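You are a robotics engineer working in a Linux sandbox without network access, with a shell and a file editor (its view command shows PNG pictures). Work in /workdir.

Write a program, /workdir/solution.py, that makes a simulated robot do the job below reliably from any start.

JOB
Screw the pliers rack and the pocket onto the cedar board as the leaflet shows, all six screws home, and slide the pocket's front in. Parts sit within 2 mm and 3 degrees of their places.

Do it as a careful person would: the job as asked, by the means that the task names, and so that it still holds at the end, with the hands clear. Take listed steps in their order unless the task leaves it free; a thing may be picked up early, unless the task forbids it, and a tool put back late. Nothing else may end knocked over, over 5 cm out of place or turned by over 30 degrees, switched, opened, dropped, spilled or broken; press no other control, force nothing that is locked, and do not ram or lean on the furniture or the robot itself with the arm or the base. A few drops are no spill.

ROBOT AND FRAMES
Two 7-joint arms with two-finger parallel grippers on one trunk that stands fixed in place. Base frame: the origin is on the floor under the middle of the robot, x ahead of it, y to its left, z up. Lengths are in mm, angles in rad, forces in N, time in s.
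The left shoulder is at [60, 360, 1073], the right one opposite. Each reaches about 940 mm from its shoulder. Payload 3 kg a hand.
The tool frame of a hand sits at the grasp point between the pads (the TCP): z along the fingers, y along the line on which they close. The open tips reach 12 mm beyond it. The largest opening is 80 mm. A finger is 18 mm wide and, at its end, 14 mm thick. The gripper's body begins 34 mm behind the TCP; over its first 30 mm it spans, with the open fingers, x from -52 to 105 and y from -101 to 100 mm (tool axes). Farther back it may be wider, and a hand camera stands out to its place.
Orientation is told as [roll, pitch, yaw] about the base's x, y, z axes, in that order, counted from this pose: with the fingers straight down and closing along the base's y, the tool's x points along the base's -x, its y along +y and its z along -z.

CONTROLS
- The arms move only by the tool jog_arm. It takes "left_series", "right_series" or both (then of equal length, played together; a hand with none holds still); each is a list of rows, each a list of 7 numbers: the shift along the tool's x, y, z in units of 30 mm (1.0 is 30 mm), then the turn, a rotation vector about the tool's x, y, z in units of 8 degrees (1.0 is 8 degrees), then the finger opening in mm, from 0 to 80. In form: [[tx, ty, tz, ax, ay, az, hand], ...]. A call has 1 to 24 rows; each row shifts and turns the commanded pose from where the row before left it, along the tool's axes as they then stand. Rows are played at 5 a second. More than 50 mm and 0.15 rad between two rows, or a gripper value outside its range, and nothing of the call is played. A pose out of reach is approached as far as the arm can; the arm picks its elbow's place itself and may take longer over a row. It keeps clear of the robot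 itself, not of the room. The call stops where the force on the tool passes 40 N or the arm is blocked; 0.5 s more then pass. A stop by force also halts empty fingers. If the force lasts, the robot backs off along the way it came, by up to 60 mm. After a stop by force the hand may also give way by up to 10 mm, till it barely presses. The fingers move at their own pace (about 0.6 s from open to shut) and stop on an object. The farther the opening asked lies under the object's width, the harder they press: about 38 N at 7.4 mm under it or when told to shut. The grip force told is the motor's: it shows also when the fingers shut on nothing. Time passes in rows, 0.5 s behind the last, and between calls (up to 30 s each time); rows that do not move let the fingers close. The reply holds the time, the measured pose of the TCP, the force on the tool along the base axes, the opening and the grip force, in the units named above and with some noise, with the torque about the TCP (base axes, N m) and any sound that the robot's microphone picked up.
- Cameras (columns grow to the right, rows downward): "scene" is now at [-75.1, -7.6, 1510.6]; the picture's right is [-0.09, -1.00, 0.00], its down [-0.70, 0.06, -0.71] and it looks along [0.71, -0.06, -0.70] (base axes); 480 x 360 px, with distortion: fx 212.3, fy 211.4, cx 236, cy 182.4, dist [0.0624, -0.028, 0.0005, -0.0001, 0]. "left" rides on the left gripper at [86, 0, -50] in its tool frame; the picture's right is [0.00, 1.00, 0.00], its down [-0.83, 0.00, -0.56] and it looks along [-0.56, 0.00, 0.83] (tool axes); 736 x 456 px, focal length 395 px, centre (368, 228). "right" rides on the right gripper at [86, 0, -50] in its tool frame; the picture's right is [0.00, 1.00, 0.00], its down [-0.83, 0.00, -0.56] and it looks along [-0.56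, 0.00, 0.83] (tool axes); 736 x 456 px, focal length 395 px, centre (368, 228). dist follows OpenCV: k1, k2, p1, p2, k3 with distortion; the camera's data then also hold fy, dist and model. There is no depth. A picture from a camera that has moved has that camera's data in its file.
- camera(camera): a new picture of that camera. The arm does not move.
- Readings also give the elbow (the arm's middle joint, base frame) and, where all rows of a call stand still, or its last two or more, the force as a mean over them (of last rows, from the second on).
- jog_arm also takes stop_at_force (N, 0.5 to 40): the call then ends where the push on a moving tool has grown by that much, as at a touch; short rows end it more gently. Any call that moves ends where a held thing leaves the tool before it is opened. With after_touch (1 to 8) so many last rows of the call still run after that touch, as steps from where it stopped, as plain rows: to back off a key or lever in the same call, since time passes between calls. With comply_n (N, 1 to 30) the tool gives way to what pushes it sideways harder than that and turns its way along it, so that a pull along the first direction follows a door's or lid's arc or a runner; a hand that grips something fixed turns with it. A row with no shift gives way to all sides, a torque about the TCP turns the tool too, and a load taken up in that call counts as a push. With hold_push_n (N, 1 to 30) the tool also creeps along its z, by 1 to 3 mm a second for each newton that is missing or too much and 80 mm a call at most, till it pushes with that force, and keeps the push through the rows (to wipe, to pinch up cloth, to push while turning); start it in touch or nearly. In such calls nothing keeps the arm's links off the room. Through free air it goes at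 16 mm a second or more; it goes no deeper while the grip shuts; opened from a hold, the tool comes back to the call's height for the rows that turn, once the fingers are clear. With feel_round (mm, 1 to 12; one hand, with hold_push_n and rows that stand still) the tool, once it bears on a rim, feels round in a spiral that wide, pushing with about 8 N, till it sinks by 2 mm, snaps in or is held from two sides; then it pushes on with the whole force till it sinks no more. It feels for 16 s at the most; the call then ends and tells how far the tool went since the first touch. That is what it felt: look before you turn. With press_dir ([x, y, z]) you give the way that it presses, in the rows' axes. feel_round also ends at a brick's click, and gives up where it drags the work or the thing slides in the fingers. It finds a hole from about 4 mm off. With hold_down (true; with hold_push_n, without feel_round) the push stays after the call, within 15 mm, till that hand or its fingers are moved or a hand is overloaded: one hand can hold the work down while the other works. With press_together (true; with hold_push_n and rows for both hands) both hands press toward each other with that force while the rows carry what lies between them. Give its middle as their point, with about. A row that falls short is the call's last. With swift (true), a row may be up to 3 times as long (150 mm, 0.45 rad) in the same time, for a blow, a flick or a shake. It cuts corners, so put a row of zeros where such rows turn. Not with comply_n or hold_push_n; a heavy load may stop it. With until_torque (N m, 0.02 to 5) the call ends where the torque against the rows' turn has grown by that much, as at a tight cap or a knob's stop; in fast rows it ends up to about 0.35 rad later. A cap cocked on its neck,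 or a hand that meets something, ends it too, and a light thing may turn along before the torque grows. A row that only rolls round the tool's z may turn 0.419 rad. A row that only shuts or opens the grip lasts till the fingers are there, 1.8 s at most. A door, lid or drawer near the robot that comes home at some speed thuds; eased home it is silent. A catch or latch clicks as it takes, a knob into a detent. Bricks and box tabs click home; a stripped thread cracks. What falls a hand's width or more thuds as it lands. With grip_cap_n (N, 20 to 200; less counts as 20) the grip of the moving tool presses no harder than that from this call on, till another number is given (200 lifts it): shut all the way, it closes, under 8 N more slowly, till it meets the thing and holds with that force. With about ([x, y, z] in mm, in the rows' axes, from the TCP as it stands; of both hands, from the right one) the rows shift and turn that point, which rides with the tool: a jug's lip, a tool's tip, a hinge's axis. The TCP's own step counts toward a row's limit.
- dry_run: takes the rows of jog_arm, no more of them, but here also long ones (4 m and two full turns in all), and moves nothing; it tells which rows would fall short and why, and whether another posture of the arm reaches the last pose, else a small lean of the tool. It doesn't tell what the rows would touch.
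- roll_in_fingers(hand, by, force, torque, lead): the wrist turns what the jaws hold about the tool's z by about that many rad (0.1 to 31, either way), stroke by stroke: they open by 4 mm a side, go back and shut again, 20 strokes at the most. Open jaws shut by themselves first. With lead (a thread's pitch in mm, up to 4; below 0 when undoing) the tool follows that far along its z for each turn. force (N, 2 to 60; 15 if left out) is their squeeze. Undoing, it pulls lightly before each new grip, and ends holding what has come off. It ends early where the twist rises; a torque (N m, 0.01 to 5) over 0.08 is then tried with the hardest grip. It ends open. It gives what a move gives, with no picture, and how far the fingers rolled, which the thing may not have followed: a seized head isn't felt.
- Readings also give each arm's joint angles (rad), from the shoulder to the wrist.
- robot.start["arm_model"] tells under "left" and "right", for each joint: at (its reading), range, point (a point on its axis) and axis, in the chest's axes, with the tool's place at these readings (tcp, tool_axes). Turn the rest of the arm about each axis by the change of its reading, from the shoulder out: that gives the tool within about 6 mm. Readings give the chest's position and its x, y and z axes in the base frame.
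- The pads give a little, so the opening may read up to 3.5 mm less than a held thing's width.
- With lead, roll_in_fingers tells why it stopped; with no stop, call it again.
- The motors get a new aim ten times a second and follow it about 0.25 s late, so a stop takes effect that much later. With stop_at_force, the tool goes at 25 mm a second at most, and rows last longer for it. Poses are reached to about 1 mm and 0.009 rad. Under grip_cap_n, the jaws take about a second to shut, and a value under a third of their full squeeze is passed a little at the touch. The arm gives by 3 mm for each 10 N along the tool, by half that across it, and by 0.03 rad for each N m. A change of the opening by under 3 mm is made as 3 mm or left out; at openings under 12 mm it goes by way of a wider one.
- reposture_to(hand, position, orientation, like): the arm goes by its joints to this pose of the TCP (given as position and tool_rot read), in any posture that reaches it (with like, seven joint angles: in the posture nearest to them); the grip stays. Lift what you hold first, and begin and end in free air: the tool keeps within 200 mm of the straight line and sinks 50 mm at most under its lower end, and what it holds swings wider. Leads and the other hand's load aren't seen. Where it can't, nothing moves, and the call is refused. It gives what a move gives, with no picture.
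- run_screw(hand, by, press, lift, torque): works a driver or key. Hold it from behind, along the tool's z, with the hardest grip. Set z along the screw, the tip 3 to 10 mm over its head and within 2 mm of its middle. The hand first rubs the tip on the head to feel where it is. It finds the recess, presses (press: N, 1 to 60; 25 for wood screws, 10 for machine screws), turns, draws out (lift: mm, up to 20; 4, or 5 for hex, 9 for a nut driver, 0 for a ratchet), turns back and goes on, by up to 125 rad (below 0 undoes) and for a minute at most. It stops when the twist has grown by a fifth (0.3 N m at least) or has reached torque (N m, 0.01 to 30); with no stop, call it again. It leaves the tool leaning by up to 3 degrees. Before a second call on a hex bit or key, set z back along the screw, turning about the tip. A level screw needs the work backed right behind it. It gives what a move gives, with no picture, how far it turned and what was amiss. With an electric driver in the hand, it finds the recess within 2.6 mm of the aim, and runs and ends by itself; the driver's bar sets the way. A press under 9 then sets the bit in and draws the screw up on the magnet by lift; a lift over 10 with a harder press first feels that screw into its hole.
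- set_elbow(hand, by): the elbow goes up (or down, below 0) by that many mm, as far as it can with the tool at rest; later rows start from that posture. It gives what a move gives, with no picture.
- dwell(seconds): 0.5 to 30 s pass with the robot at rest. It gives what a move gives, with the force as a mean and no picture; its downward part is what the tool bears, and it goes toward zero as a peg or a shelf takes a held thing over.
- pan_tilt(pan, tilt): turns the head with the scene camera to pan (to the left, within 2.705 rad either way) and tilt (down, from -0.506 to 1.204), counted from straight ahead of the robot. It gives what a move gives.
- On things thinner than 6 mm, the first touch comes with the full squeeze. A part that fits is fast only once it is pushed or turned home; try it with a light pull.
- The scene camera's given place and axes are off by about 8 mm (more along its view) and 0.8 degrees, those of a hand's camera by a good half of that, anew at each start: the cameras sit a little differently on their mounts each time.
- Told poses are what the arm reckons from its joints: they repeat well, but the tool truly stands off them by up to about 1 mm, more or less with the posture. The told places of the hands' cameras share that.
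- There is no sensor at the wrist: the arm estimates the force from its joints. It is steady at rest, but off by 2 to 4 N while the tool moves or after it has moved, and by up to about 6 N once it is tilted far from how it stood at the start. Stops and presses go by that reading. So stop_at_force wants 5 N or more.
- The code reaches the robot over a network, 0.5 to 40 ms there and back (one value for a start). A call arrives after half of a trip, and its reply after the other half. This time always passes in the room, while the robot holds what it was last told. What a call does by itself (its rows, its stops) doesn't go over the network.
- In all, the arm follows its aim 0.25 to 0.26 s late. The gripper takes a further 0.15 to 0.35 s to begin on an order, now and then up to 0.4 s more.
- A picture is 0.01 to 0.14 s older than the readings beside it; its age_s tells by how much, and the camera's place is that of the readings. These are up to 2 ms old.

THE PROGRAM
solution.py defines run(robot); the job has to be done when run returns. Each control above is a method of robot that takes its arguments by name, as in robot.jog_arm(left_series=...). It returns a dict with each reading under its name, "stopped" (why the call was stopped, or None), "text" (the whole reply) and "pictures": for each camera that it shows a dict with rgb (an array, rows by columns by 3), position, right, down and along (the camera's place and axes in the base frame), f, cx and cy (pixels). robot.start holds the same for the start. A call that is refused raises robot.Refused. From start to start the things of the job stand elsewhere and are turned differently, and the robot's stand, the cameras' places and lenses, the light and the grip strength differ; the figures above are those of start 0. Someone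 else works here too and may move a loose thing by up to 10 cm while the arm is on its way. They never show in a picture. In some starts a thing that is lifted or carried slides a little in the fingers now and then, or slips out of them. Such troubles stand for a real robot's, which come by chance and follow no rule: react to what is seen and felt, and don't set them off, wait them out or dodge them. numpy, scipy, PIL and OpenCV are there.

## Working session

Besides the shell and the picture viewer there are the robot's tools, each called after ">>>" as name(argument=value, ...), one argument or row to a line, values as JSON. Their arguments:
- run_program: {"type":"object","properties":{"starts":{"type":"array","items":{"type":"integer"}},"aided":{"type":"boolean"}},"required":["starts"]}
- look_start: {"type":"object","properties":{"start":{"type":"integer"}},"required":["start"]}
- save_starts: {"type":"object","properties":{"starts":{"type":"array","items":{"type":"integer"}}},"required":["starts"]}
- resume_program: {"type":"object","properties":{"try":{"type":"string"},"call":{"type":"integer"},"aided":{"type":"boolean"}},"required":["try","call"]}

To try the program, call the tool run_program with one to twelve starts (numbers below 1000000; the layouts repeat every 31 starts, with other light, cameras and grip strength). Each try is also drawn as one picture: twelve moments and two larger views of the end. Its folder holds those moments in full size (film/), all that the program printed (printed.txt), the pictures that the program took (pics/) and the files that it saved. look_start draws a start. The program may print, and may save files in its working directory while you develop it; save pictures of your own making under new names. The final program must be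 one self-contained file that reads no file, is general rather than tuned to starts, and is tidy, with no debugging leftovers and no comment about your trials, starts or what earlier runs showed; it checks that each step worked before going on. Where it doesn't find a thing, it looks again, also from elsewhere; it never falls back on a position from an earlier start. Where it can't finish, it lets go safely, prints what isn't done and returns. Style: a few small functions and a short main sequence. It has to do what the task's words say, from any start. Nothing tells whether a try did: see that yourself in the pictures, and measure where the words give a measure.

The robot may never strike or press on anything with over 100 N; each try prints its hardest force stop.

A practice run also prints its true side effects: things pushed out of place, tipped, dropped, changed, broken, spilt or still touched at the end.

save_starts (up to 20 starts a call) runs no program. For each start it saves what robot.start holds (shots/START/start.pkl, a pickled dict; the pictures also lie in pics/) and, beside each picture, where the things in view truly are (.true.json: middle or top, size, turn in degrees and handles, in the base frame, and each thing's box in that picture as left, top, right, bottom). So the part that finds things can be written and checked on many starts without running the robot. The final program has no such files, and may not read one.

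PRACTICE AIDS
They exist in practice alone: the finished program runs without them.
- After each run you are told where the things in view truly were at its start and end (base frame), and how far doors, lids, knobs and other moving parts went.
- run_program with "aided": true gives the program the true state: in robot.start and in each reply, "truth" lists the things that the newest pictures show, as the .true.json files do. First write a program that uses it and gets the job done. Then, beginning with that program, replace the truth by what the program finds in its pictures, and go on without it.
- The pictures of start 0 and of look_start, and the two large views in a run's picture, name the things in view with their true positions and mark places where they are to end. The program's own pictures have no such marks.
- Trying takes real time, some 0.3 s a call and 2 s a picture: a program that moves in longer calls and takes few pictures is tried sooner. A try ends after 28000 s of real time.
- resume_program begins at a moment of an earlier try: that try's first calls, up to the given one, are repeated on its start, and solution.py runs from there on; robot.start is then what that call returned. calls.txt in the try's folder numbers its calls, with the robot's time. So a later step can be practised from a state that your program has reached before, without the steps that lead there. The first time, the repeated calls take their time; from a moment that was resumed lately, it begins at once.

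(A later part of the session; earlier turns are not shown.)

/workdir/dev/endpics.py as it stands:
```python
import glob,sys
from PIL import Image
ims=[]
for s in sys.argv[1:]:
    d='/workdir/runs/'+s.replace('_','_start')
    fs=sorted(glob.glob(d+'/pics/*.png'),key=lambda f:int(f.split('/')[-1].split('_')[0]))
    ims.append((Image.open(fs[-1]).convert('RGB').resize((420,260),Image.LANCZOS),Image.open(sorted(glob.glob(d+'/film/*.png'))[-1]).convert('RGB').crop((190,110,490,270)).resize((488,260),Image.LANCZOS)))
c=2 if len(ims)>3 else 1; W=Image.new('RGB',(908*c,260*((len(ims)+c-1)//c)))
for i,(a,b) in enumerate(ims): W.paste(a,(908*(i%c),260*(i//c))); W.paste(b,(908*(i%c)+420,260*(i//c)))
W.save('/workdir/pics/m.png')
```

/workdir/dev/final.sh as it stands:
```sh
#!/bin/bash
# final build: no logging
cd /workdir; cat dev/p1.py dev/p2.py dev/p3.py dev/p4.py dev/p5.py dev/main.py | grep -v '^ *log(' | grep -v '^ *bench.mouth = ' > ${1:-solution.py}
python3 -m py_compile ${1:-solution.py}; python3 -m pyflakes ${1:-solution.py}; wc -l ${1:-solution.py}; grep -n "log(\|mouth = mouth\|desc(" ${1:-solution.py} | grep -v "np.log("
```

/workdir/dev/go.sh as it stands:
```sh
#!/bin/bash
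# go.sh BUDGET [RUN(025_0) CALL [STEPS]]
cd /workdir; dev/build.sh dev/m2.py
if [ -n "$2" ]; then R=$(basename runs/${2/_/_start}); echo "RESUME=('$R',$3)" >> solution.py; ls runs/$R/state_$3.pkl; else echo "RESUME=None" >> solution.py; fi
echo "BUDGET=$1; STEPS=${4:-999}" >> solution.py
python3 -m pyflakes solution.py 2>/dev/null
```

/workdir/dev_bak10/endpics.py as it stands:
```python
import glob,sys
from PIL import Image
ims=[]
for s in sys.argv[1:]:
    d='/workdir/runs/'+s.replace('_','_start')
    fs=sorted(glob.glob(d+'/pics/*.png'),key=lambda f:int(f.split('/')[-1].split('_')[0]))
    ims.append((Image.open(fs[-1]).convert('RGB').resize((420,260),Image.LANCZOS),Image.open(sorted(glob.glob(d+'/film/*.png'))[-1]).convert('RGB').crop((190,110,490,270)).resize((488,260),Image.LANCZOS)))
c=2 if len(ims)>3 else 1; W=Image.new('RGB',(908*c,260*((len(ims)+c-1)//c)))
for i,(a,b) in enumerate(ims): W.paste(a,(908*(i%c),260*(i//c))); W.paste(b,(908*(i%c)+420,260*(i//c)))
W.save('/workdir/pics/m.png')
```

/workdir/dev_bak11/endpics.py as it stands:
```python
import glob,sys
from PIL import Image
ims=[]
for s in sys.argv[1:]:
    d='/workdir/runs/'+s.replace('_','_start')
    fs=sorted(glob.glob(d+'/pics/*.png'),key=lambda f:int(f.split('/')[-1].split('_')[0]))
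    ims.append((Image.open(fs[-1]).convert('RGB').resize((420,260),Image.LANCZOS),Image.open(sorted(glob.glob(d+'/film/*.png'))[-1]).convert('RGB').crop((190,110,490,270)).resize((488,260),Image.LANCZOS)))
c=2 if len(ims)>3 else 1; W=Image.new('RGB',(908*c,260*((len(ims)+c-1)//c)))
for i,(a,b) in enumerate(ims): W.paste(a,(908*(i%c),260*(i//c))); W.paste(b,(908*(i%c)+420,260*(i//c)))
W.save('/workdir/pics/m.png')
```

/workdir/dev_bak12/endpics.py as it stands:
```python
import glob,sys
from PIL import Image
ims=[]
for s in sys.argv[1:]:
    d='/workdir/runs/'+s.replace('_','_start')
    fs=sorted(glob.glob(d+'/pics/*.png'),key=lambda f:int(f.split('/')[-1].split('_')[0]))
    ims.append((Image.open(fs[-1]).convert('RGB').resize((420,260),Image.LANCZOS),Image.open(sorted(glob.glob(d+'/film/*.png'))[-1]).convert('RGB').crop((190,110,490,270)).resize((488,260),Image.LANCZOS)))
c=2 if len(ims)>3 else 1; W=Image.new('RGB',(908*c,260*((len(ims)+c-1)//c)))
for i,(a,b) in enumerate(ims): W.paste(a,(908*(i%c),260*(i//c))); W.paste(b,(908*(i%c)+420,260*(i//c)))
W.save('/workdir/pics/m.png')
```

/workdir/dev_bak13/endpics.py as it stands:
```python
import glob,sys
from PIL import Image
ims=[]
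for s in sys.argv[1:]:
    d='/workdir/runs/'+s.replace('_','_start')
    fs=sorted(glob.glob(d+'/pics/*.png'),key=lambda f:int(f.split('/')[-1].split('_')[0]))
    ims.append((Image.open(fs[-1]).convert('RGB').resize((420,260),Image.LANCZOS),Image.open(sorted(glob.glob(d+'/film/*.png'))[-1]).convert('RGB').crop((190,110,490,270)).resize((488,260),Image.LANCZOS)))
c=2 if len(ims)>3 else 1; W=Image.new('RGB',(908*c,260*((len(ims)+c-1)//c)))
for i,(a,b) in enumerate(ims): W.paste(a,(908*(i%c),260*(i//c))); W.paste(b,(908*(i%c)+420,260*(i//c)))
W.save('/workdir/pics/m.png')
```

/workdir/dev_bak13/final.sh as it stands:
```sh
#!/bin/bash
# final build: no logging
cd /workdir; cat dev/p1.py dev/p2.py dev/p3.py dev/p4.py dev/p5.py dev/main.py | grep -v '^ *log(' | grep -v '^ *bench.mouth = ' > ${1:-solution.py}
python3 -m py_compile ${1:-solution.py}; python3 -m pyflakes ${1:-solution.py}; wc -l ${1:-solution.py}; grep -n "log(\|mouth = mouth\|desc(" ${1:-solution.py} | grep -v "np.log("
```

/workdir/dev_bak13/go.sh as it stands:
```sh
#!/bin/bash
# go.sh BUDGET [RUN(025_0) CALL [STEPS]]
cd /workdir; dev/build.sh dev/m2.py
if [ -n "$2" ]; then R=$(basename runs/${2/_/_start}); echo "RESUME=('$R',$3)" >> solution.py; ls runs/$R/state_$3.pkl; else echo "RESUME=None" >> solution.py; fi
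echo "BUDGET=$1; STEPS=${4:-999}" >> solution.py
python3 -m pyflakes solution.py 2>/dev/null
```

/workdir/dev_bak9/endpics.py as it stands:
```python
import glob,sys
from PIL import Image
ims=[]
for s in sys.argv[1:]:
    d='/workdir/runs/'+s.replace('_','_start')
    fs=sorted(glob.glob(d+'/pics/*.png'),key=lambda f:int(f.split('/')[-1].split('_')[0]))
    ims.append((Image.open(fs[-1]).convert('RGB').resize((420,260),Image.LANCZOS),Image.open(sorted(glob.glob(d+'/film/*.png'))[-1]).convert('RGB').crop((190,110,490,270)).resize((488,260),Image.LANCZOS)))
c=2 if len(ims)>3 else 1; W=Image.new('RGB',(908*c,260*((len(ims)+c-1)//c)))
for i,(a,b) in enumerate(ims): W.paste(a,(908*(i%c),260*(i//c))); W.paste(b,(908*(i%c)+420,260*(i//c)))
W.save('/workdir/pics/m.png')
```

>>> resume_program(
  try="082_start238",
  call=272,
)

```text
start 238: the program ran to its end; ended at 678 s after 137 calls; force stops 0; side effects: hb tools power is still touched; picture: runs/086_start238/film.png
truly, at the start (base frame, mm): cedar board middle [753.0, -1.0, 749.0], turned -96.0 degrees; walnut spacer middle [668.0, 253.0, 750.0], turned -160.0 degrees; walnut spacer middle [676.0, 326.0, 750.0], turned -153.0 degrees; pliers bar middle [603.0, 72.0, 747.0], turned -92.0 degrees; grooved cherry block middle [758.0, 256.0, 750.0], turned 168.0 degrees; grooved cherry block middle [882.0, 304.0, 750.0], turned 10.0 degrees; pocket front middle [907.0, 388.0, 750.0], turned -67.0 degrees; wood screw middle [568.0, -206.0, 761.0], turned -56.0 degrees; wood screw middle [585.0, -230.0, 761.0], turned -56.0 degrees; wood screw middle [602.0, -255.0, 761.0], turned -56.0 degrees; wood screw middle [593.0, -189.0, 761.0], turned -56.0 degrees; wood screw middle [610.0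, -214.0, 761.0], turned -56.0 degrees; wood screw middle [627.0, -238.0, 761.0], turned -56.0 degrees; electric cross screwdriver middle [741.0, -307.0, 899.0], turned -83.0 degrees; way bar (green end pushed in: it drives in; red: o middle [737.0, -308.0, 848.0], slid to 5.0 (shut -5.0, open 5.0); screw stand middle [597.0, -222.0, 754.0], turned -56.0 degrees
truly, at the end (base frame, mm): cedar board middle [662.0, 30.0, 749.0], turned -94.0 degrees; walnut spacer middle [662.0, 35.0, 766.0], turned 176.0 degrees; walnut spacer middle [672.0, 175.0, 766.0], turned 176.0 degrees; pliers bar middle [647.0, 106.0, 783.0], turned -94.0 degrees; grooved cherry block middle [657.0, -36.0, 766.0], turned 175.0 degrees; grooved cherry block middle [882.0, 304.0, 750.0], turned 10.0 degrees; pocket front middle [907.0, 388.0, 750.0], turned -67.0 degrees; wood screw middle [652.0, 176.0, 774.0], turned 79.0 degrees; wood screw middle [657.0, -36.0, 760.0], turned 170.0 degrees; wood screw middle [682.0, 33.0, 760.0], turned -170.0 degrees; wood screw middle [642.0, 36.0, 774.0], turned 97.0 degrees; electric cross screwdriver middle [643.0, -197.0, 996.0], turned -62.0 degrees; way bar (green end pushed in: it drives in; red: o middle [639.0, -200.0, 946.0], slid to 5.0 (shut -5.0, open 5.0); electric cross screwdriver shaft middle [643.0, -198.0, 892.0], turned to -14893.3 degrees (shut 0.0, open 360.0); cross screwdriver middle [752.0, -390.0, 841.0], turned -83.0 degrees; screw stand middle [588.0, -226.0, 754.0], turned -55.0 degrees
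truly, parts that move: way bar (green end pushed in: it drives in; red: o slides from -5 (shut) to 5 (open) mm: 5 at the start, 5 to 5 on the way, 5 at the end; electric cross screwdriver shaft turns from 0 (shut) to 360 (open) degrees: -10318.5 at the start, -14893.3 to -10318.5 on the way, -14893.3 at the end
```

```bash
cd /workdir; grep -B5 "^returned" runs/086_start238/trace.txt | sed 's/right joints allow.*//; s/left joints allow.*//' | cut -c1-250; grep "^fallen\|^lay\|aimed\|pressed\|circled\|bias\|in holder\|screwed\|^driver" runs/086_start238/trace.txt | cut -c1-120
```

```text
  #320 jog_arm {'right': 3} t=537.2 | [727.4, -308.4, 996.9] [-0.006, -0.851, 0.119] F[-0.8, -0.7, -3.7] T[0.24, 0.14, -0.02] o41.9 g37.6 J[0.6, 0.5, -0.8, 2.0, -1.2, -0.4, 1.3] 
   settle [ 0.2   0.08 -0.21] 0.0
  #321 jog_arm {'right': 9, 'stop_at_force': 10} t=539.6 | [727.8, -309.3, 982.6] [0.009, -0.85, 0.115] F[-0.6, 0.0, -1.6] T[0.05, 0.18, 0.02] o41.9 g37.3 J[0.6, 0.5, -0.8, 2.1, -1.1, -0.5, 1.2] 
  #322 jog_arm {'right': 11, 'stop_at_force': 15} t=542.3 | [728.4, -309.0, 935.9] [0.011, -0.848, 0.117] F[-2.9, -1.7, -2.7] T[0.09, 0.1, 0.17] o41.9 g37.1 J[0.5, 0.6, -0.7, 2.1, -0.8, -0.5, 0.9] 
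  #323 jog_arm {'right': 3, 'hold_push_n': 6, 'press_dir': [0.75, -0.01, 0.66]} t=543.4 | [728.3, -309.1, 929.1] [0.009, -0.85, 0.117] F[-2.1, -0.5, -3.4] T[0.06, -0.01, 0.1] o41.9 g36.9 J[0.5, 0.6, -0.7, 2.1, -0.8, -0.5, 0.9] 
returned 0.3979594944673863
fallen [678.2, -508.6, 740.6, -12.69, 0.0, 0.0] 0 -11
lay [640.0, -520.0, 740.0, -90.0, 0.0, 0.0] 62.037444972677406
fallen [639.1, -519.6, 741.1, -90.89, 0.0, 0.0] 0 62
driver in holder 0.3 [1.2, -2.1, 0.0, -0.0, 0.0, 0.0] 1.0
bias [0.3, -0.0, -0.6, 0.0, 0.0, 0.0] [0.3, 2.7, 0.0, -0.0, -0.02, 0.73]
driver [0.4, -0.2, -0.1, 0.0, -0.11, -0.06] tip in tool [58.04, 2.84, 187.57]
   aimed [ 0.2  0.  -3.5]
   pressed [0.8 0.1 2.9]
driver [-0.1, -1.6, -0.5, -0.0, 0.03, -0.46] tip in tool [58.28, 1.29, 188.0]
driver [0.5, -0.4, -0.2, 0.0, -0.13, -0.12] tip in tool [57.88, 0.84, 188.33]
screwed [0.5]
driver [-0.0, -1.2, -0.3, -0.0, 0.01, -0.36] tip in tool [58.01, -0.4, 188.64]
```

```bash
cd /workdir; dev/final.sh /tmp/f.py 2>/dev/null; python3 dev/lint.py /tmp/f.py; rm -rf dev_bak14; cp -r dev dev_bak14; dev/go.sh 14
```

```text
1820 /tmp/f.py
unused top set()
unused attrs set()
```

>>> run_program(
  starts=[249,250,251,252,253,254,255,256,257,258,259,260],
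)

```text
start 249: the program ran to its end; ended at 807 s after 504 calls; force stops 0; side effects: none; picture: runs/087_start249/film.png
truly, at the start (base frame, mm): cedar board middle [805.0, -62.0, 749.0], turned -75.0 degrees; walnut spacer middle [619.0, 209.0, 750.0], turned 174.0 degrees; walnut spacer middle [651.0, 310.0, 750.0], turned 167.0 degrees; pliers bar middle [610.0, -64.0, 747.0], turned -61.0 degrees; grooved cherry block middle [920.0, 215.0, 750.0], turned -176.0 degrees; grooved cherry block middle [752.0, 275.0, 750.0], turned 36.0 degrees; pocket front middle [881.0, 375.0, 750.0], turned -146.0 degrees; wood screw middle [570.0, -234.0, 761.0], turned -104.0 degrees; wood screw middle [562.0, -263.0, 761.0], turned -104.0 degrees; wood screw middle [555.0, -292.0, 761.0], turned -104.0 degrees; wood screw middle [599.0, -241.0, 761.0], turned -104.0 degrees; wood screw middle [591.0, -270.0, 761.0], turned -104.0 degrees; wood screw middle [584.0, -300.0, 761.0], turned -104.0 degrees; screw stand middle [576.0, -267.0, 754.0], turned -104.0 degrees; electric cross screwdriver middle [811.0, -373.0, 899.0], turned -69.0 degrees; way bar (green end pushed in: it drives in; red: o middle [806.0, -374.0, 848.0], slid to 5.0 (shut -5.0, open 5.0)
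truly, at the end (base frame, mm): cedar board middle [653.0, 29.0, 749.0], turned -80.0 degrees; walnut spacer middle [652.0, 34.0, 766.0], turned -170.0 degrees; walnut spacer middle [627.0, 172.0, 766.0], turned -170.0 degrees; pliers bar middle [620.0, 100.0, 783.0], turned -80.0 degrees; grooved cherry block middle [664.0, -36.0, 766.0], turned -171.0 degrees; grooved cherry block middle [678.0, -115.0, 766.0], turned 9.0 degrees; pocket front middle [676.0, -74.0, 775.0], turned -80.0 degrees; wood screw middle [671.0, 37.0, 760.0], turned -162.0 degrees; wood screw middle [664.0, -36.0, 760.0], turned 58.0 degrees; wood screw middle [678.0, -115.0, 760.0], turned 84.0 degrees; electric cross screwdriver middle [809.0, -373.0, 899.0], turned -70.0 degrees; way bar (green end pushed in: it drives in; red: o middle [805.0, -375.0, 848.0], slid to 5.0 (shut -5.0, open 5.0); cross screwdriver middle [841.0, -451.0, 841.0], turned -69.0 degrees; electric cross screwdriver shaft middle [811.0, -373.0, 795.0], turned to -14388.1 degrees (shut 0.0, open 360.0); screw stand middle [572.0, -267.0, 754.0], turned -103.0 degrees; tool block middle [826.0, -412.0, 775.0], turned -69.0 degrees
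truly, parts that move: way bar (green end pushed in: it drives in; red: o slides from -5 (shut) to 5 (open) mm: 5 at the start, 5 to 5 on the way, 5 at the end; electric cross screwdriver shaft turns from 0 (shut) to 360 (open) degrees: 0 at the start, -14388.1 to 0 on the way, -14388.1 at the end
Trying to place the right block: the grooved block is not where it should be.

start 250: the program ran to its end; ended at 764 s after 471 calls; force stops 1, the hardest at 40 N; side effects: none; picture: runs/087_start250/film.png
truly, at the start (base frame, mm): cedar board middle [775.0, 50.0, 749.0], turned -85.0 degrees; walnut spacer middle [635.0, 308.0, 750.0], turned 171.0 degrees; walnut spacer middle [628.0, 381.0, 750.0], turned -166.0 degrees; pliers bar middle [604.0, 122.0, 747.0], turned -102.0 degrees; grooved cherry block middle [839.0, 293.0, 750.0], turned 162.0 degrees; grooved cherry block middle [880.0, 387.0, 750.0], turned -25.0 degrees; pocket front middle [736.0, 446.0, 750.0], turned -130.0 degrees; wood screw middle [677.0, -222.0, 761.0], turned -111.0 degrees; wood screw middle [666.0, -250.0, 761.0], turned -111.0 degrees; wood screw middle [655.0, -278.0, 761.0], turned -111.0 degrees; wood screw middle [705.0, -233.0, 761.0], turned -111.0 degrees; wood screw middle [694.0, -261.0, 761.0], turned -111.0 degrees; wood screw middle [683.0, -289.0, 761.0], turned -111.0 degrees; screw stand middle [680.0, -255.0, 754.0], turned -111.0 degrees; electric cross screwdriver middle [928.0, -256.0, 899.0], turned -77.0 degrees; way bar (green end pushed in: it drives in; red: o middle [924.0, -257.0, 848.0], slid to 5.0 (shut -5.0, open 5.0)
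truly, at the end (base frame, mm): cedar board middle [669.0, 41.0, 749.0], turned -87.0 degrees; walnut spacer middle [661.0, 186.0, 766.0], turned -178.0 degrees; walnut spacer middle [668.0, 46.0, 766.0], turned -177.0 degrees; pliers bar middle [645.0, 115.0, 783.0], turned 93.0 degrees; grooved cherry block middle [672.0, -25.0, 766.0], turned -178.0 degrees; grooved cherry block middle [676.0, -105.0, 766.0], turned 2.0 degrees; pocket front middle [679.0, -65.0, 775.0], turned -87.0 degrees; wood screw middle [688.0, 47.0, 760.0], turned 104.0 degrees; wood screw middle [672.0, -25.0, 760.0], turned 121.0 degrees; wood screw middle [676.0, -105.0, 760.0], turned 167.0 degrees; screw stand middle [670.0, -258.0, 754.0], turned -111.0 degrees; electric cross screwdriver middle [926.0, -256.0, 899.0], turned -78.0 degrees; cross screwdriver middle [947.0, -338.0, 841.0], turned -77.0 degrees
truly, parts that move: way bar (green end pushed in: it drives in; red: o slides from -5 (shut) to 5 (open) mm: 5 at the start, 5 to 5 on the way, 5 at the end; electric cross screwdriver shaft turns from 0 (shut) to 360 (open) degrees: 0 at the start, -14891.6 to 0 on the way, -14891.6 at the end
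Trying to get ready: stopped in row 3 (left hand): the force on the tool passed its limit at 40 N (the readings are from after the stop).

start 251: the program ran to its end; ended at 855 s after 524 calls; force stops 0; side effects: none; picture: runs/087_start251/film.png
truly, at the start (base frame, mm): cedar board middle [785.0, -80.0, 749.0], turned -95.0 degrees; walnut spacer middle [641.0, 41.0, 750.0], turned -167.0 degrees; walnut spacer middle [679.0, 185.0, 750.0], turned 152.0 degrees; pliers bar middle [594.0, -93.0, 747.0], turned -119.0 degrees; grooved cherry block middle [771.0, 159.0, 750.0], turned 159.0 degrees; grooved cherry block middle [745.0, 256.0, 750.0], turned -14.0 degrees; pocket front middle [666.0, 336.0, 750.0], turned 164.0 degrees; wood screw middle [687.0, -326.0, 761.0], turned -91.0 degrees; wood screw middle [686.0, -356.0, 761.0], turned -91.0 degrees; wood screw middle [686.0, -386.0, 761.0], turned -91.0 degrees; wood screw middle [717.0, -326.0, 761.0], turned -91.0 degrees; wood screw middle [716.0, -356.0, 761.0], turned -91.0 degrees; wood screw middle [716.0, -386.0, 761.0], turned -91.0 degrees; screw stand middle [701.0, -356.0, 754.0], turned -91.0 degrees; electric cross screwdriver middle [899.0, -369.0, 899.0], turned -97.0 degrees
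truly, at the end (base frame, mm): cedar board middle [669.0, -1.0, 749.0], turned -98.0 degrees; walnut spacer middle [670.0, 4.0, 766.0], turned 172.0 degrees; walnut spacer middle [690.0, 142.0, 766.0], turned 172.0 degrees; pliers bar middle [660.0, 76.0, 783.0], turned -98.0 degrees; grooved cherry block middle [660.0, -67.0, 766.0], turned 171.0 degrees; grooved cherry block middle [648.0, -146.0, 766.0], turned -9.0 degrees; pocket front middle [659.0, -107.0, 775.0], turned -98.0 degrees; wood screw middle [660.0, -67.0, 760.0], turned 136.0 degrees; wood screw middle [690.0, 1.0, 760.0], turned 71.0 degrees; wood screw middle [648.0, -146.0, 760.0], turned 45.0 degrees; screw stand middle [685.0, -355.0, 754.0], turned -93.0 degrees; electric cross screwdriver middle [898.0, -370.0, 899.0], turned -98.0 degrees; cross screwdriver middle [889.0, -452.0, 841.0], turned -97.0 degrees; way bar (green end pushed in: it drives in; red: o middle [894.0, -369.0, 848.0], slid to 5.0 (shut -5.0, open 5.0); electric cross screwdriver shaft middle [899.0, -370.0, 795.0], turned to -16000.6 degrees (shut 0.0, open 360.0); tool block middle [895.0, -412.0, 775.0], turned -97.0 degrees
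truly, parts that move: way bar (green end pushed in: it drives in; red: o slides from -5 (shut) to 5 (open) mm: 5 at the start, 5 to 5 on the way, 5 at the end; electric cross screwdriver shaft turns from 0 (shut) to 360 (open) degrees: 0 at the start, -16000.6 to 0 on the way, -16000.6 at the end

start 252: the program ran to its end; ended at 844 s after 525 calls; force stops 0; side effects: none; picture: runs/087_start252/film.png
truly, at the start (base frame, mm): cedar board middle [783.0, -186.0, 749.0], turned -91.0 degrees; walnut spacer middle [615.0, 93.0, 750.0], turned -176.0 degrees; walnut spacer middle [645.0, 203.0, 750.0], turned 147.0 degrees; pliers bar middle [587.0, -143.0, 747.0], turned -81.0 degrees; grooved cherry block middle [830.0, 43.0, 750.0], turned -152.0 degrees; grooved cherry block middle [882.0, 195.0, 750.0], turned 21.0 degrees; pocket front middle [819.0, 277.0, 750.0], turned -120.0 degrees; wood screw middle [615.0, -292.0, 761.0], turned -111.0 degrees; wood screw middle [604.0, -320.0, 761.0], turned -111.0 degrees; wood screw middle [593.0, -348.0, 761.0], turned -111.0 degrees; wood screw middle [643.0, -303.0, 761.0], turned -111.0 degrees; wood screw middle [632.0, -331.0, 761.0], turned -111.0 degrees; wood screw middle [621.0, -359.0, 761.0], turned -111.0 degrees; screw stand middle [617.0, -326.0, 754.0], turned -111.0 degrees; electric cross screwdriver middle [839.0, -458.0, 899.0], turned -122.0 degrees; cross screwdriver middle [795.0, -529.0, 841.0], turned -122.0 degrees
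truly, at the end (base frame, mm): cedar board middle [650.0, -11.0, 749.0], turned -94.0 degrees; walnut spacer middle [661.0, 133.0, 766.0], turned 175.0 degrees; walnut spacer middle [650.0, -6.0, 766.0], turned 175.0 degrees; pliers bar middle [636.0, 65.0, 783.0], turned -95.0 degrees; grooved cherry block middle [645.0, -77.0, 766.0], turned 175.0 degrees; grooved cherry block middle [639.0, -157.0, 766.0], turned -5.0 degrees; pocket front middle [647.0, -117.0, 775.0], turned -94.0 degrees; wood screw middle [671.0, -8.0, 760.0], turned 152.0 degrees; wood screw middle [645.0, -77.0, 760.0], turned 149.0 degrees; wood screw middle [639.0, -157.0, 760.0], turned 114.0 degrees; electric cross screwdriver middle [838.0, -457.0, 899.0], turned -122.0 degrees; cross screwdriver middle [795.0, -529.0, 841.0], turned -122.0 degrees; way bar (green end pushed in: it drives in; red: o middle [835.0, -455.0, 848.0], slid to 5.0 (shut -5.0, open 5.0); screw stand middle [609.0, -325.0, 754.0], turned -111.0 degrees; electric cross screwdriver shaft middle [840.0, -458.0, 795.0], turned to -14222.1 degrees (shut 0.0, open 360.0); tool block middle [817.0, -494.0, 775.0], turned -122.0 degrees
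truly, parts that move: electric cross screwdriver shaft turns from 0 (shut) to 360 (open) degrees: 0 at the start, -14222.1 to 0 on the way, -14222.1 at the end; way bar (green end pushed in: it drives in; red: o slides from -5 (shut) to 5 (open) mm: 5 at the start, 5 to 5 on the way, 5 at the end
Trying to get ready: the spacer is not where it should be.

start 253: the program ran to its end; ended at 777 s after 488 calls; force stops 0; side effects: none; picture: runs/087_start253/film.png
truly, at the start (base frame, mm): cedar board middle [765.0, -72.0, 749.0], turned -92.0 degrees; walnut spacer middle [611.0, 148.0, 750.0], turned 164.0 degrees; walnut spacer middle [685.0, 261.0, 750.0], turned 166.0 degrees; pliers bar middle [641.0, -93.0, 747.0], turned -83.0 degrees; grooved cherry block middle [888.0, 138.0, 750.0], turned 160.0 degrees; grooved cherry block middle [736.0, 188.0, 750.0], turned 39.0 degrees; pocket front middle [791.0, 333.0, 750.0], turned -45.0 degrees; wood screw middle [588.0, -250.0, 761.0], turned -84.0 degrees; wood screw middle [591.0, -280.0, 761.0], turned -84.0 degrees; wood screw middle [594.0, -310.0, 761.0], turned -84.0 degrees; wood screw middle [618.0, -247.0, 761.0], turned -84.0 degrees; wood screw middle [621.0, -277.0, 761.0], turned -84.0 degrees; wood screw middle [624.0, -307.0, 761.0], turned -84.0 degrees; electric cross screwdriver middle [752.0, -381.0, 899.0], turned -72.0 degrees; way bar (green end pushed in: it drives in; red: o middle [747.0, -383.0, 848.0], slid to 5.0 (shut -5.0, open 5.0); screw stand middle [606.0, -279.0, 754.0], turned -84.0 degrees
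truly, at the end (base frame, mm): 
truly, parts that move: way bar (green end pushed in: it drives in; red: o slides from -5 (shut) to 5 (open) mm: 5 at the start, 5 to 5 on the way, 5 at the end; electric cross screwdriver shaft turns from 0 (shut) to 360 (open) degrees: 0 at the start, -14060.5 to 0 on the way, -14060.5 at the end

start 254: the program ran to its end; ended at 847 s after 545 calls; force stops 0; side effects: none; picture: runs/087_start254/film.png
truly, at the start (base frame, mm): cedar board middle [806.0, -27.0, 749.0], turned -80.0 degrees; walnut spacer middle [672.0, 199.0, 750.0], turned -176.0 degrees; walnut spacer middle [576.0, 185.0, 750.0], turned 163.0 degrees; pliers bar middle [642.0, 34.0, 747.0], turned -81.0 degrees; grooved cherry block middle [813.0, 207.0, 750.0], turned 159.0 degrees; grooved cherry block middle [858.0, 281.0, 750.0], turned 31.0 degrees; pocket front middle [751.0, 372.0, 750.0], turned 110.0 degrees; wood screw middle [622.0, -327.0, 761.0], turned -105.0 degrees; wood screw middle [614.0, -356.0, 761.0], turned -105.0 degrees; wood screw middle [606.0, -385.0, 761.0], turned -105.0 degrees; wood screw middle [651.0, -335.0, 761.0], turned -105.0 degrees; wood screw middle [643.0, -364.0, 761.0], turned -105.0 degrees; wood screw middle [635.0, -393.0, 761.0], turned -105.0 degrees; screw stand middle [628.0, -360.0, 754.0], turned -105.0 degrees; electric cross screwdriver middle [825.0, -354.0, 899.0], turned -88.0 degrees; way bar (green end pushed in: it drives in; red: o middle [821.0, -354.0, 848.0], slid to 5.0 (shut -5.0, open 5.0)
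truly, at the end (base frame, mm): cedar board middle [658.0, 38.0, 749.0], turned -83.0 degrees; walnut spacer middle [657.0, 43.0, 766.0], turned -173.0 degrees; walnut spacer middle [641.0, 182.0, 766.0], turned -174.0 degrees; pliers bar middle [629.0, 110.0, 783.0], turned 96.0 degrees; grooved cherry block middle [666.0, -27.0, 766.0], turned -174.0 degrees; grooved cherry block middle [675.0, -107.0, 766.0], turned 6.0 degrees; pocket front middle [675.0, -67.0, 775.0], turned -83.0 degrees; wood screw middle [677.0, 46.0, 760.0], turned -155.0 degrees; wood screw middle [637.0, 41.0, 774.0], turned 92.0 degrees; wood screw middle [665.0, -27.0, 760.0], turned 162.0 degrees; wood screw middle [675.0, -107.0, 760.0], turned 121.0 degrees; electric cross screwdriver middle [825.0, -355.0, 899.0], turned -87.0 degrees; cross screwdriver middle [829.0, -437.0, 841.0], turned -88.0 degrees; way bar (green end pushed in: it drives in; red: o middle [820.0, -355.0, 848.0], slid to 5.0 (shut -5.0, open 5.0); screw stand middle [619.0, -360.0, 754.0], turned -105.0 degrees; electric cross screwdriver shaft middle [826.0, -354.0, 795.0], turned to -14036.3 degrees (shut 0.0, open 360.0)
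truly, parts that move: way bar (green end pushed in: it drives in; red: o slides from -5 (shut) to 5 (open) mm: 5 at the start, 5 to 5 on the way, 5 at the end; electric cross screwdriver shaft turns from 0 (shut) to 360 (open) degrees: 0 at the start, -14036.3 to 0 on the way, -14036.3 at the end
Trying to get ready: the pliers bar is not where it should be.

start 255: the program ran to its end; ended at 913 s after 573 calls; force stops 0; side effects: none; picture: runs/087_start255/film.png
truly, at the start (base frame, mm): cedar board middle [800.0, -36.0, 749.0], turned -107.0 degrees; walnut spacer middle [576.0, 98.0, 750.0], turned -143.0 degrees; walnut spacer middle [598.0, 196.0, 750.0], turned 167.0 degrees; pliers bar middle [598.0, -123.0, 747.0], turned -103.0 degrees; grooved cherry block middle [780.0, 196.0, 750.0], turned 173.0 degrees; grooved cherry block middle [873.0, 194.0, 750.0], turned -13.0 degrees; pocket front middle [857.0, 365.0, 750.0], turned 123.0 degrees; wood screw middle [702.0, -342.0, 761.0], turned -105.0 degrees; wood screw middle [694.0, -371.0, 761.0], turned -105.0 degrees; wood screw middle [687.0, -400.0, 761.0], turned -105.0 degrees; wood screw middle [731.0, -350.0, 761.0], turned -105.0 degrees; wood screw middle [723.0, -379.0, 761.0], turned -105.0 degrees; wood screw middle [716.0, -408.0, 761.0], turned -105.0 degrees; screw stand middle [708.0, -375.0, 754.0], turned -105.0 degrees; electric cross screwdriver middle [868.0, -350.0, 899.0], turned -90.0 degrees; way bar (green end pushed in: it drives in; red: o middle [863.0, -350.0, 848.0], slid to 5.0 (shut -5.0, open 5.0)
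truly, at the end (base frame, mm): 
truly, parts that move: way bar (green end pushed in: it drives in; red: o slides from -5 (shut) to 5 (open) mm: 5 at the start, 5 to 5 on the way, 5 at the end; electric cross screwdriver shaft turns from 0 (shut) to 360 (open) degrees: 0 at the start, -14629.9 to 0 on the way, -14629.9 at the end
Trying to get ready: stopped in row 15 (left hand): the held thing left the tool.
Trying to place the left spacer: stopped in row 5 (left hand): the held thing left the tool.
Trying to place the left block: stopped in row 6 (left hand): the held thing left the tool.
Trying to fetch the front: the pocket front is not where it should be.

start 256: the program ran to its end; ended at 816 s after 504 calls; force stops 0; side effects: none; picture: runs/087_start256/film.png
truly, at the start (base frame, mm): cedar board middle [760.0, 52.0, 749.0], turned -84.0 degrees; walnut spacer middle [575.0, 286.0, 750.0], turned 172.0 degrees; walnut spacer middle [719.0, 288.0, 750.0], turned 164.0 degrees; pliers bar middle [608.0, 34.0, 747.0], turned -85.0 degrees; grooved cherry block middle [865.0, 307.0, 750.0], turned 153.0 degrees; grooved cherry block middle [784.0, 368.0, 750.0], turned 19.0 degrees; pocket front middle [720.0, 452.0, 750.0], turned -179.0 degrees; wood screw middle [609.0, -206.0, 761.0], turned -65.0 degrees; wood screw middle [621.0, -233.0, 761.0], turned -65.0 degrees; wood screw middle [634.0, -260.0, 761.0], turned -65.0 degrees; wood screw middle [636.0, -193.0, 761.0], turned -65.0 degrees; wood screw middle [649.0, -220.0, 761.0], turned -65.0 degrees; wood screw middle [661.0, -248.0, 761.0], turned -65.0 degrees; screw stand middle [635.0, -227.0, 754.0], turned -65.0 degrees; electric cross screwdriver middle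 [796.0, -241.0, 899.0], turned -98.0 degrees; way bar (green end pushed in: it drives in; red: o middle [791.0, -241.0, 848.0], slid to 5.0 (shut -5.0, open 5.0)
truly, at the end (base frame, mm): cedar board middle [671.0, 43.0, 749.0], turned -86.0 degrees; walnut spacer middle [671.0, 48.0, 766.0], turned -176.0 degrees; walnut spacer middle [661.0, 188.0, 766.0], turned -176.0 degrees; pliers bar middle [647.0, 117.0, 783.0], turned 94.0 degrees; grooved cherry block middle [676.0, -23.0, 766.0], turned -177.0 degrees; grooved cherry block middle [682.0, -103.0, 766.0], turned 3.0 degrees; pocket front middle [684.0, -63.0, 775.0], turned -86.0 degrees; wood screw middle [676.0, -23.0, 760.0], turned 136.0 degrees; wood screw middle [691.0, 49.0, 760.0], turned 147.0 degrees; wood screw middle [681.0, -103.0, 760.0], turned 156.0 degrees; cross screwdriver middle [785.0, -324.0, 841.0], turned -98.0 degrees; electric cross screwdriver middle [794.0, -242.0, 899.0], turned -97.0 degrees; way bar (green end pushed in: it drives in; red: o middle [790.0, -241.0, 848.0], slid to 5.0 (shut -5.0, open 5.0); tool block middle [791.0, -284.0, 775.0], turned -98.0 degrees; screw stand middle [634.0, -227.0, 754.0], turned -65.0 degrees; electric cross screwdriver shaft middle [796.0, -242.0, 795.0], turned to -15017.8 degrees (shut 0.0, open 360.0)
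truly, parts that move: way bar (green end pushed in: it drives in; red: o slides from -5 (shut) to 5 (open) mm: 5 at the start, 5 to 5 on the way, 5 at the end; electric cross screwdriver shaft turns from 0 (shut) to 360 (open) degrees: 0 at the start, -15017.8 to 0 on the way, -15017.8 at the end
Trying to place the left block: the grooved block is not where it should be.

start 257: the program ran to its end; ended at 782 s after 484 calls; force stops 0; side effects: none; picture: runs/087_start257/film.png
truly, at the start (base frame, mm): cedar board middle [839.0, -46.0, 749.0], turned -90.0 degrees; walnut spacer middle [727.0, 211.0, 750.0], turned 172.0 degrees; walnut spacer middle [633.0, 189.0, 750.0], turned -149.0 degrees; pliers bar middle [652.0, -31.0, 747.0], turned -92.0 degrees; grooved cherry block middle [848.0, 201.0, 750.0], turned -167.0 degrees; grooved cherry block middle [848.0, 259.0, 750.0], turned 2.0 degrees; pocket front middle [823.0, 360.0, 750.0], turned 68.0 degrees; wood screw middle [669.0, -216.0, 761.0], turned -121.0 degrees; wood screw middle [653.0, -241.0, 761.0], turned -121.0 degrees; wood screw middle [638.0, -267.0, 761.0], turned -121.0 degrees; wood screw middle [694.0, -231.0, 761.0], turned -121.0 degrees; wood screw middle [679.0, -257.0, 761.0], turned -121.0 degrees; wood screw middle [663.0, -283.0, 761.0], turned -121.0 degrees; screw stand middle [666.0, -249.0, 754.0], turned -121.0 degrees; electric cross screwdriver middle [917.0, -309.0, 899.0], turned -80.0 degrees; way bar (green end pushed in: it drives in; red: o middle [912.0, -310.0, 848.0], slid to 5.0 (shut -5.0, open 5.0)
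truly, at the end (base frame, mm): cedar board middle [671.0, 23.0, 749.0], turned -91.0 degrees; walnut spacer middle [671.0, 28.0, 766.0], turned 179.0 degrees; walnut spacer middle [675.0, 168.0, 766.0], turned 178.0 degrees; pliers bar middle [653.0, 98.0, 783.0], turned -91.0 degrees; grooved cherry block middle [670.0, -43.0, 766.0], turned 178.0 degrees; grooved cherry block middle [668.0, -123.0, 766.0], turned -3.0 degrees; pocket front middle [674.0, -83.0, 775.0], turned -91.0 degrees; wood screw middle [669.0, -43.0, 760.0], turned 166.0 degrees; wood screw middle [668.0, -123.0, 760.0], turned 148.0 degrees; screw stand middle [657.0, -250.0, 754.0], turned -121.0 degrees; electric cross screwdriver middle [915.0, -307.0, 899.0], turned -80.0 degrees; cross screwdriver middle [932.0, -391.0, 841.0], turned -80.0 degrees; way bar (green end pushed in: it drives in; red: o middle [911.0, -309.0, 848.0], slid to 5.0 (shut -5.0, open 5.0)
truly, parts that move: way bar (green end pushed in: it drives in; red: o slides from -5 (shut) to 5 (open) mm: 5 at the start, 5 to 5 on the way, 5 at the end; electric cross screwdriver shaft turns from 0 (shut) to 360 (open) degrees: 0 at the start, -13919.7 to 0 on the way, -13919.7 at the end

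start 258: the program ran to its end; ended at 784 s after 492 calls; force stops 0; side effects: none; picture: runs/087_start258/film.png
truly, at the start (base frame, mm): cedar board middle [853.0, -41.0, 749.0], turned -91.0 degrees; walnut spacer middle [682.0, 147.0, 750.0], turned -170.0 degrees; walnut spacer middle [664.0, 279.0, 750.0], turned 172.0 degrees; pliers bar middle [686.0, 21.0, 747.0], turned -119.0 degrees; grooved cherry block middle [852.0, 213.0, 750.0], turned 156.0 degrees; grooved cherry block middle [835.0, 307.0, 750.0], turned 20.0 degrees; pocket front middle [669.0, 364.0, 750.0], turned -103.0 degrees; wood screw middle [628.0, -248.0, 761.0], turned -99.0 degrees; wood screw middle [623.0, -278.0, 761.0], turned -99.0 degrees; wood screw middle [618.0, -307.0, 761.0], turned -99.0 degrees; wood screw middle [658.0, -253.0, 761.0], turned -99.0 degrees; wood screw middle [653.0, -282.0, 761.0], turned -99.0 degrees; wood screw middle [648.0, -312.0, 761.0], turned -99.0 degrees; screw stand middle [638.0, -280.0, 754.0], turned -99.0 degrees; electric cross screwdriver middle [808.0, -367.0, 899.0], turned -75.0 degrees; way bar (green end pushed in: it drives in; red: o middle [803.0, -368.0, 848.0], slid to 5.0 (shut -5.0, open 5.0)
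truly, at the end (base frame, mm): cedar board middle [670.0, 11.0, 749.0], turned -94.0 degrees; walnut spacer middle [671.0, 16.0, 766.0], turned 176.0 degrees; walnut spacer middle [681.0, 156.0, 766.0], turned 176.0 degrees; pliers bar middle [656.0, 87.0, 783.0], turned 86.0 degrees; grooved cherry block middle [666.0, -55.0, 766.0], turned 175.0 degrees; grooved cherry block middle [660.0, -134.0, 766.0], turned -5.0 degrees; pocket front middle [668.0, -95.0, 775.0], turned -94.0 degrees; wood screw middle [690.0, 15.0, 760.0], turned 159.0 degrees; wood screw middle [665.0, -55.0, 760.0], turned 127.0 degrees; wood screw middle [660.0, -135.0, 760.0], turned 98.0 degrees; electric cross screwdriver middle [805.0, -365.0, 899.0], turned -76.0 degrees; cross screwdriver middle [831.0, -448.0, 841.0], turned -75.0 degrees; way bar (green end pushed in: it drives in; red: o middle [802.0, -367.0, 848.0], slid to 5.0 (shut -5.0, open 5.0); screw stand middle [628.0, -280.0, 754.0], turned -98.0 degrees; tool block middle [820.0, -408.0, 775.0], turned -75.0 degrees
truly, parts that move: way bar (green end pushed in: it drives in; red: o slides from -5 (shut) to 5 (open) mm: 5 at the start, 5 to 5 on the way, 5 at the end; electric cross screwdriver shaft turns from 0 (shut) to 360 (open) degrees: 0 at the start, -14777.8 to 0 on the way, -14777.8 at the end

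start 259: the program ran to its end; ended at 765 s after 475 calls; force stops 0; side effects: none; picture: runs/087_start259/film.png
truly, at the start (base frame, mm): cedar board middle [783.0, -7.0, 749.0], turned -89.0 degrees; walnut spacer middle [598.0, 252.0, 750.0], turned -149.0 degrees; walnut spacer middle [648.0, 356.0, 750.0], turned 155.0 degrees; pliers bar middle [590.0, -28.0, 747.0], turned -104.0 degrees; grooved cherry block middle [682.0, 220.0, 750.0], turned 170.0 degrees; grooved cherry block middle [808.0, 285.0, 750.0], turned 32.0 degrees; pocket front middle [850.0, 447.0, 750.0], turned -90.0 degrees; wood screw middle [648.0, -298.0, 761.0], turned -50.0 degrees; wood screw middle [668.0, -321.0, 761.0], turned -50.0 degrees; wood screw middle [687.0, -344.0, 761.0], turned -50.0 degrees; wood screw middle [672.0, -279.0, 761.0], turned -50.0 degrees; wood screw middle [691.0, -302.0, 761.0], turned -50.0 degrees; wood screw middle [710.0, -325.0, 761.0], turned -50.0 degrees; screw stand middle [679.0, -312.0, 754.0], turned -50.0 degrees; electric cross screwdriver middle [833.0, -317.0, 899.0], turned -101.0 degrees; cross screwdriver middle [818.0, -400.0, 841.0], turned -101.0 degrees
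truly, at the end (base frame, mm): cedar board middle [669.0, 21.0, 749.0], turned -91.0 degrees; walnut spacer middle [671.0, 166.0, 766.0], turned 180.0 degrees; walnut spacer middle [669.0, 26.0, 766.0], turned 179.0 degrees; pliers bar middle [650.0, 97.0, 783.0], turned -91.0 degrees; grooved cherry block middle [669.0, -45.0, 766.0], turned 179.0 degrees; grooved cherry block middle [668.0, -125.0, 766.0], turned -2.0 degrees; pocket front middle [673.0, -85.0, 775.0], turned -90.0 degrees; wood screw middle [668.0, -45.0, 760.0], turned -129.0 degrees; wood screw middle [689.0, 26.0, 760.0], turned -106.0 degrees; wood screw middle [649.0, 27.0, 774.0], turned 172.0 degrees; wood screw middle [668.0, -125.0, 760.0], turned -133.0 degrees; cross screwdriver middle [818.0, -400.0, 841.0], turned -101.0 degrees; electric cross screwdriver middle [831.0, -317.0, 899.0], turned -101.0 degrees; way bar (green end pushed in: it drives in; red: o middle [827.0, -316.0, 848.0], slid to 5.0 (shut -5.0, open 5.0); screw stand middle [671.0, -313.0, 754.0], turned -51.0 degrees; tool block middle [825.0, -359.0, 775.0], turned -101.0 degrees
truly, parts that move: way bar (green end pushed in: it drives in; red: o slides from -5 (shut) to 5 (open) mm: 5 at the start, 5 to 5 on the way, 5 at the end; electric cross screwdriver shaft turns from 0 (shut) to 360 (open) degrees: 0 at the start, -13841.4 to 0 on the way, -13841.4 at the end
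Trying to place the left block: the grooved block is not where it should be.

start 260: the program ran to its end; ended at 763 s after 487 calls; force stops 0; side effects: none; picture: runs/087_start260/film.png
truly, at the start (base frame, mm): cedar board middle [781.0, -18.0, 749.0], turned -86.0 degrees; walnut spacer middle [609.0, 132.0, 750.0], turned 162.0 degrees; walnut spacer middle [677.0, 228.0, 750.0], turned 156.0 degrees; pliers bar middle [605.0, -103.0, 747.0], turned -80.0 degrees; grooved cherry block middle [779.0, 212.0, 750.0], turned -179.0 degrees; grooved cherry block middle [869.0, 238.0, 750.0], turned -12.0 degrees; pocket front middle [760.0, 375.0, 750.0], turned 75.0 degrees; wood screw middle [705.0, -297.0, 761.0], turned -95.0 degrees; wood screw middle [702.0, -327.0, 761.0], turned -95.0 degrees; wood screw middle [699.0, -357.0, 761.0], turned -95.0 degrees; wood screw middle [734.0, -300.0, 761.0], turned -95.0 degrees; wood screw middle [732.0, -330.0, 761.0], turned -95.0 degrees; wood screw middle [729.0, -360.0, 761.0], turned -95.0 degrees; electric cross screwdriver middle [820.0, -347.0, 899.0], turned -98.0 degrees; way bar (green end pushed in: it drives in; red: o middle [816.0, -346.0, 848.0], slid to 5.0 (shut -5.0, open 5.0); cross screwdriver middle [810.0, -430.0, 841.0], turned -98.0 degrees
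truly, at the end (base frame, mm): 
truly, parts that move: way bar (green end pushed in: it drives in; red: o slides from -5 (shut) to 5 (open) mm: 5 at the start, 5 to 5 on the way, 5 at the end; electric cross screwdriver shaft turns from 0 (shut) to 360 (open) degrees: 0 at the start, -13916.2 to 0 on the way, -13916.2 at the end
Trying to get ready: the pliers bar is not where it should be.
```

```bash
cd /workdir; python3 dev/endpics.py 087_253 087_255 087_260; grep -B8 PRINT runs/087_start250/trace.txt | cut -c1-220 | head -40
```

```text
  #47 jog_arm {'left': 17} t=83.6 | [673.2, 45.9, 975.9] [0.0, 0.0, 0.093] F[-1.5, 1.0, -0.4] T[-0.1, -0.16, 0.18] o33.2 g0.1 J[0.6, 0.5, -0.2, 1.6, 0.1, 1.0, 0.5] left joints allow a turn about the tool's z of: [4.538, 
  #48 jog_arm {'left': 2} t=84.5 | [675.6, 45.0, 974.3] [0.0, 0.0, 0.093] F[-1.5, -0.2, -1.6] T[0.04, -0.23, 0.17] o33.2 g0.1 J[0.6, 0.5, -0.2, 1.6, 0.1, 1.0, 0.5] left joints allow a turn about the tool's z of: [4.538, 
  #49 camera {'camera': 'left'} t=None
confirm board [775.5, 50.3, 740.3, -84.54] [0.42 0.   0.97 0.85] 
  #50 jog_arm {'left': 12, 'right': 12} t=87.8 | [707.1, 194.3, 920.5] [-0.002, 0.0, 0.099] F[-0.5, 2.0, -0.1] T[-0.22, -0.18, 0.2] o0.0 g25.4 J[0.4, 0.5, -0.2, 1.7, 0.1, 0.9, 0.3] | [733.0, -66.2, 921.8] [0.002, -0.002,
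  #51 jog_arm {'left': 7, 'right': 7} t=89.7 | [708.3, 193.8, 790.7] [-0.002, 0.002, 0.099] F[-1.2, 0.9, 0.4] T[-0.08, -0.33, 0.14] o0.0 g26.1 J[0.4, 0.8, -0.2, 1.7, 0.2, 0.7, 0.2] | [732.4, -67.0, 790.6] [0.002, -0.002,
  #52 jog_arm {'left': 5, 'right': 5} t=91.2 | [707.6, 194.8, 773.2] [-0.002, 0.002, 0.091] F[-0.1, -0.6, 0.3] T[0.08, -0.16, 0.21] o0.0 g25.5 J[0.4, 0.8, -0.2, 1.7, 0.2, 0.7, 0.2] | [732.9, -66.5, 773.0] [0.002, -0.002,
  #53 jog_arm {'left': 4, 'right': 4, 'hold_push_n': 10} t=92.2 | [707.7, 194.4, 771.2] [-0.002, 0.001, 0.091] F[-0.4, 0.3, 1.1] T[-0.05, -0.2, 0.27] o8.6 g0.1 J[0.4, 0.8, -0.2, 1.7, 0.2, 0.7, 0.2] | [733.0, -66.4, 771.5
PRINT Trying to get ready: stopped in row 3 (left hand): the force on the tool passed its limit at 40 N (the readings are from after the stop).
```

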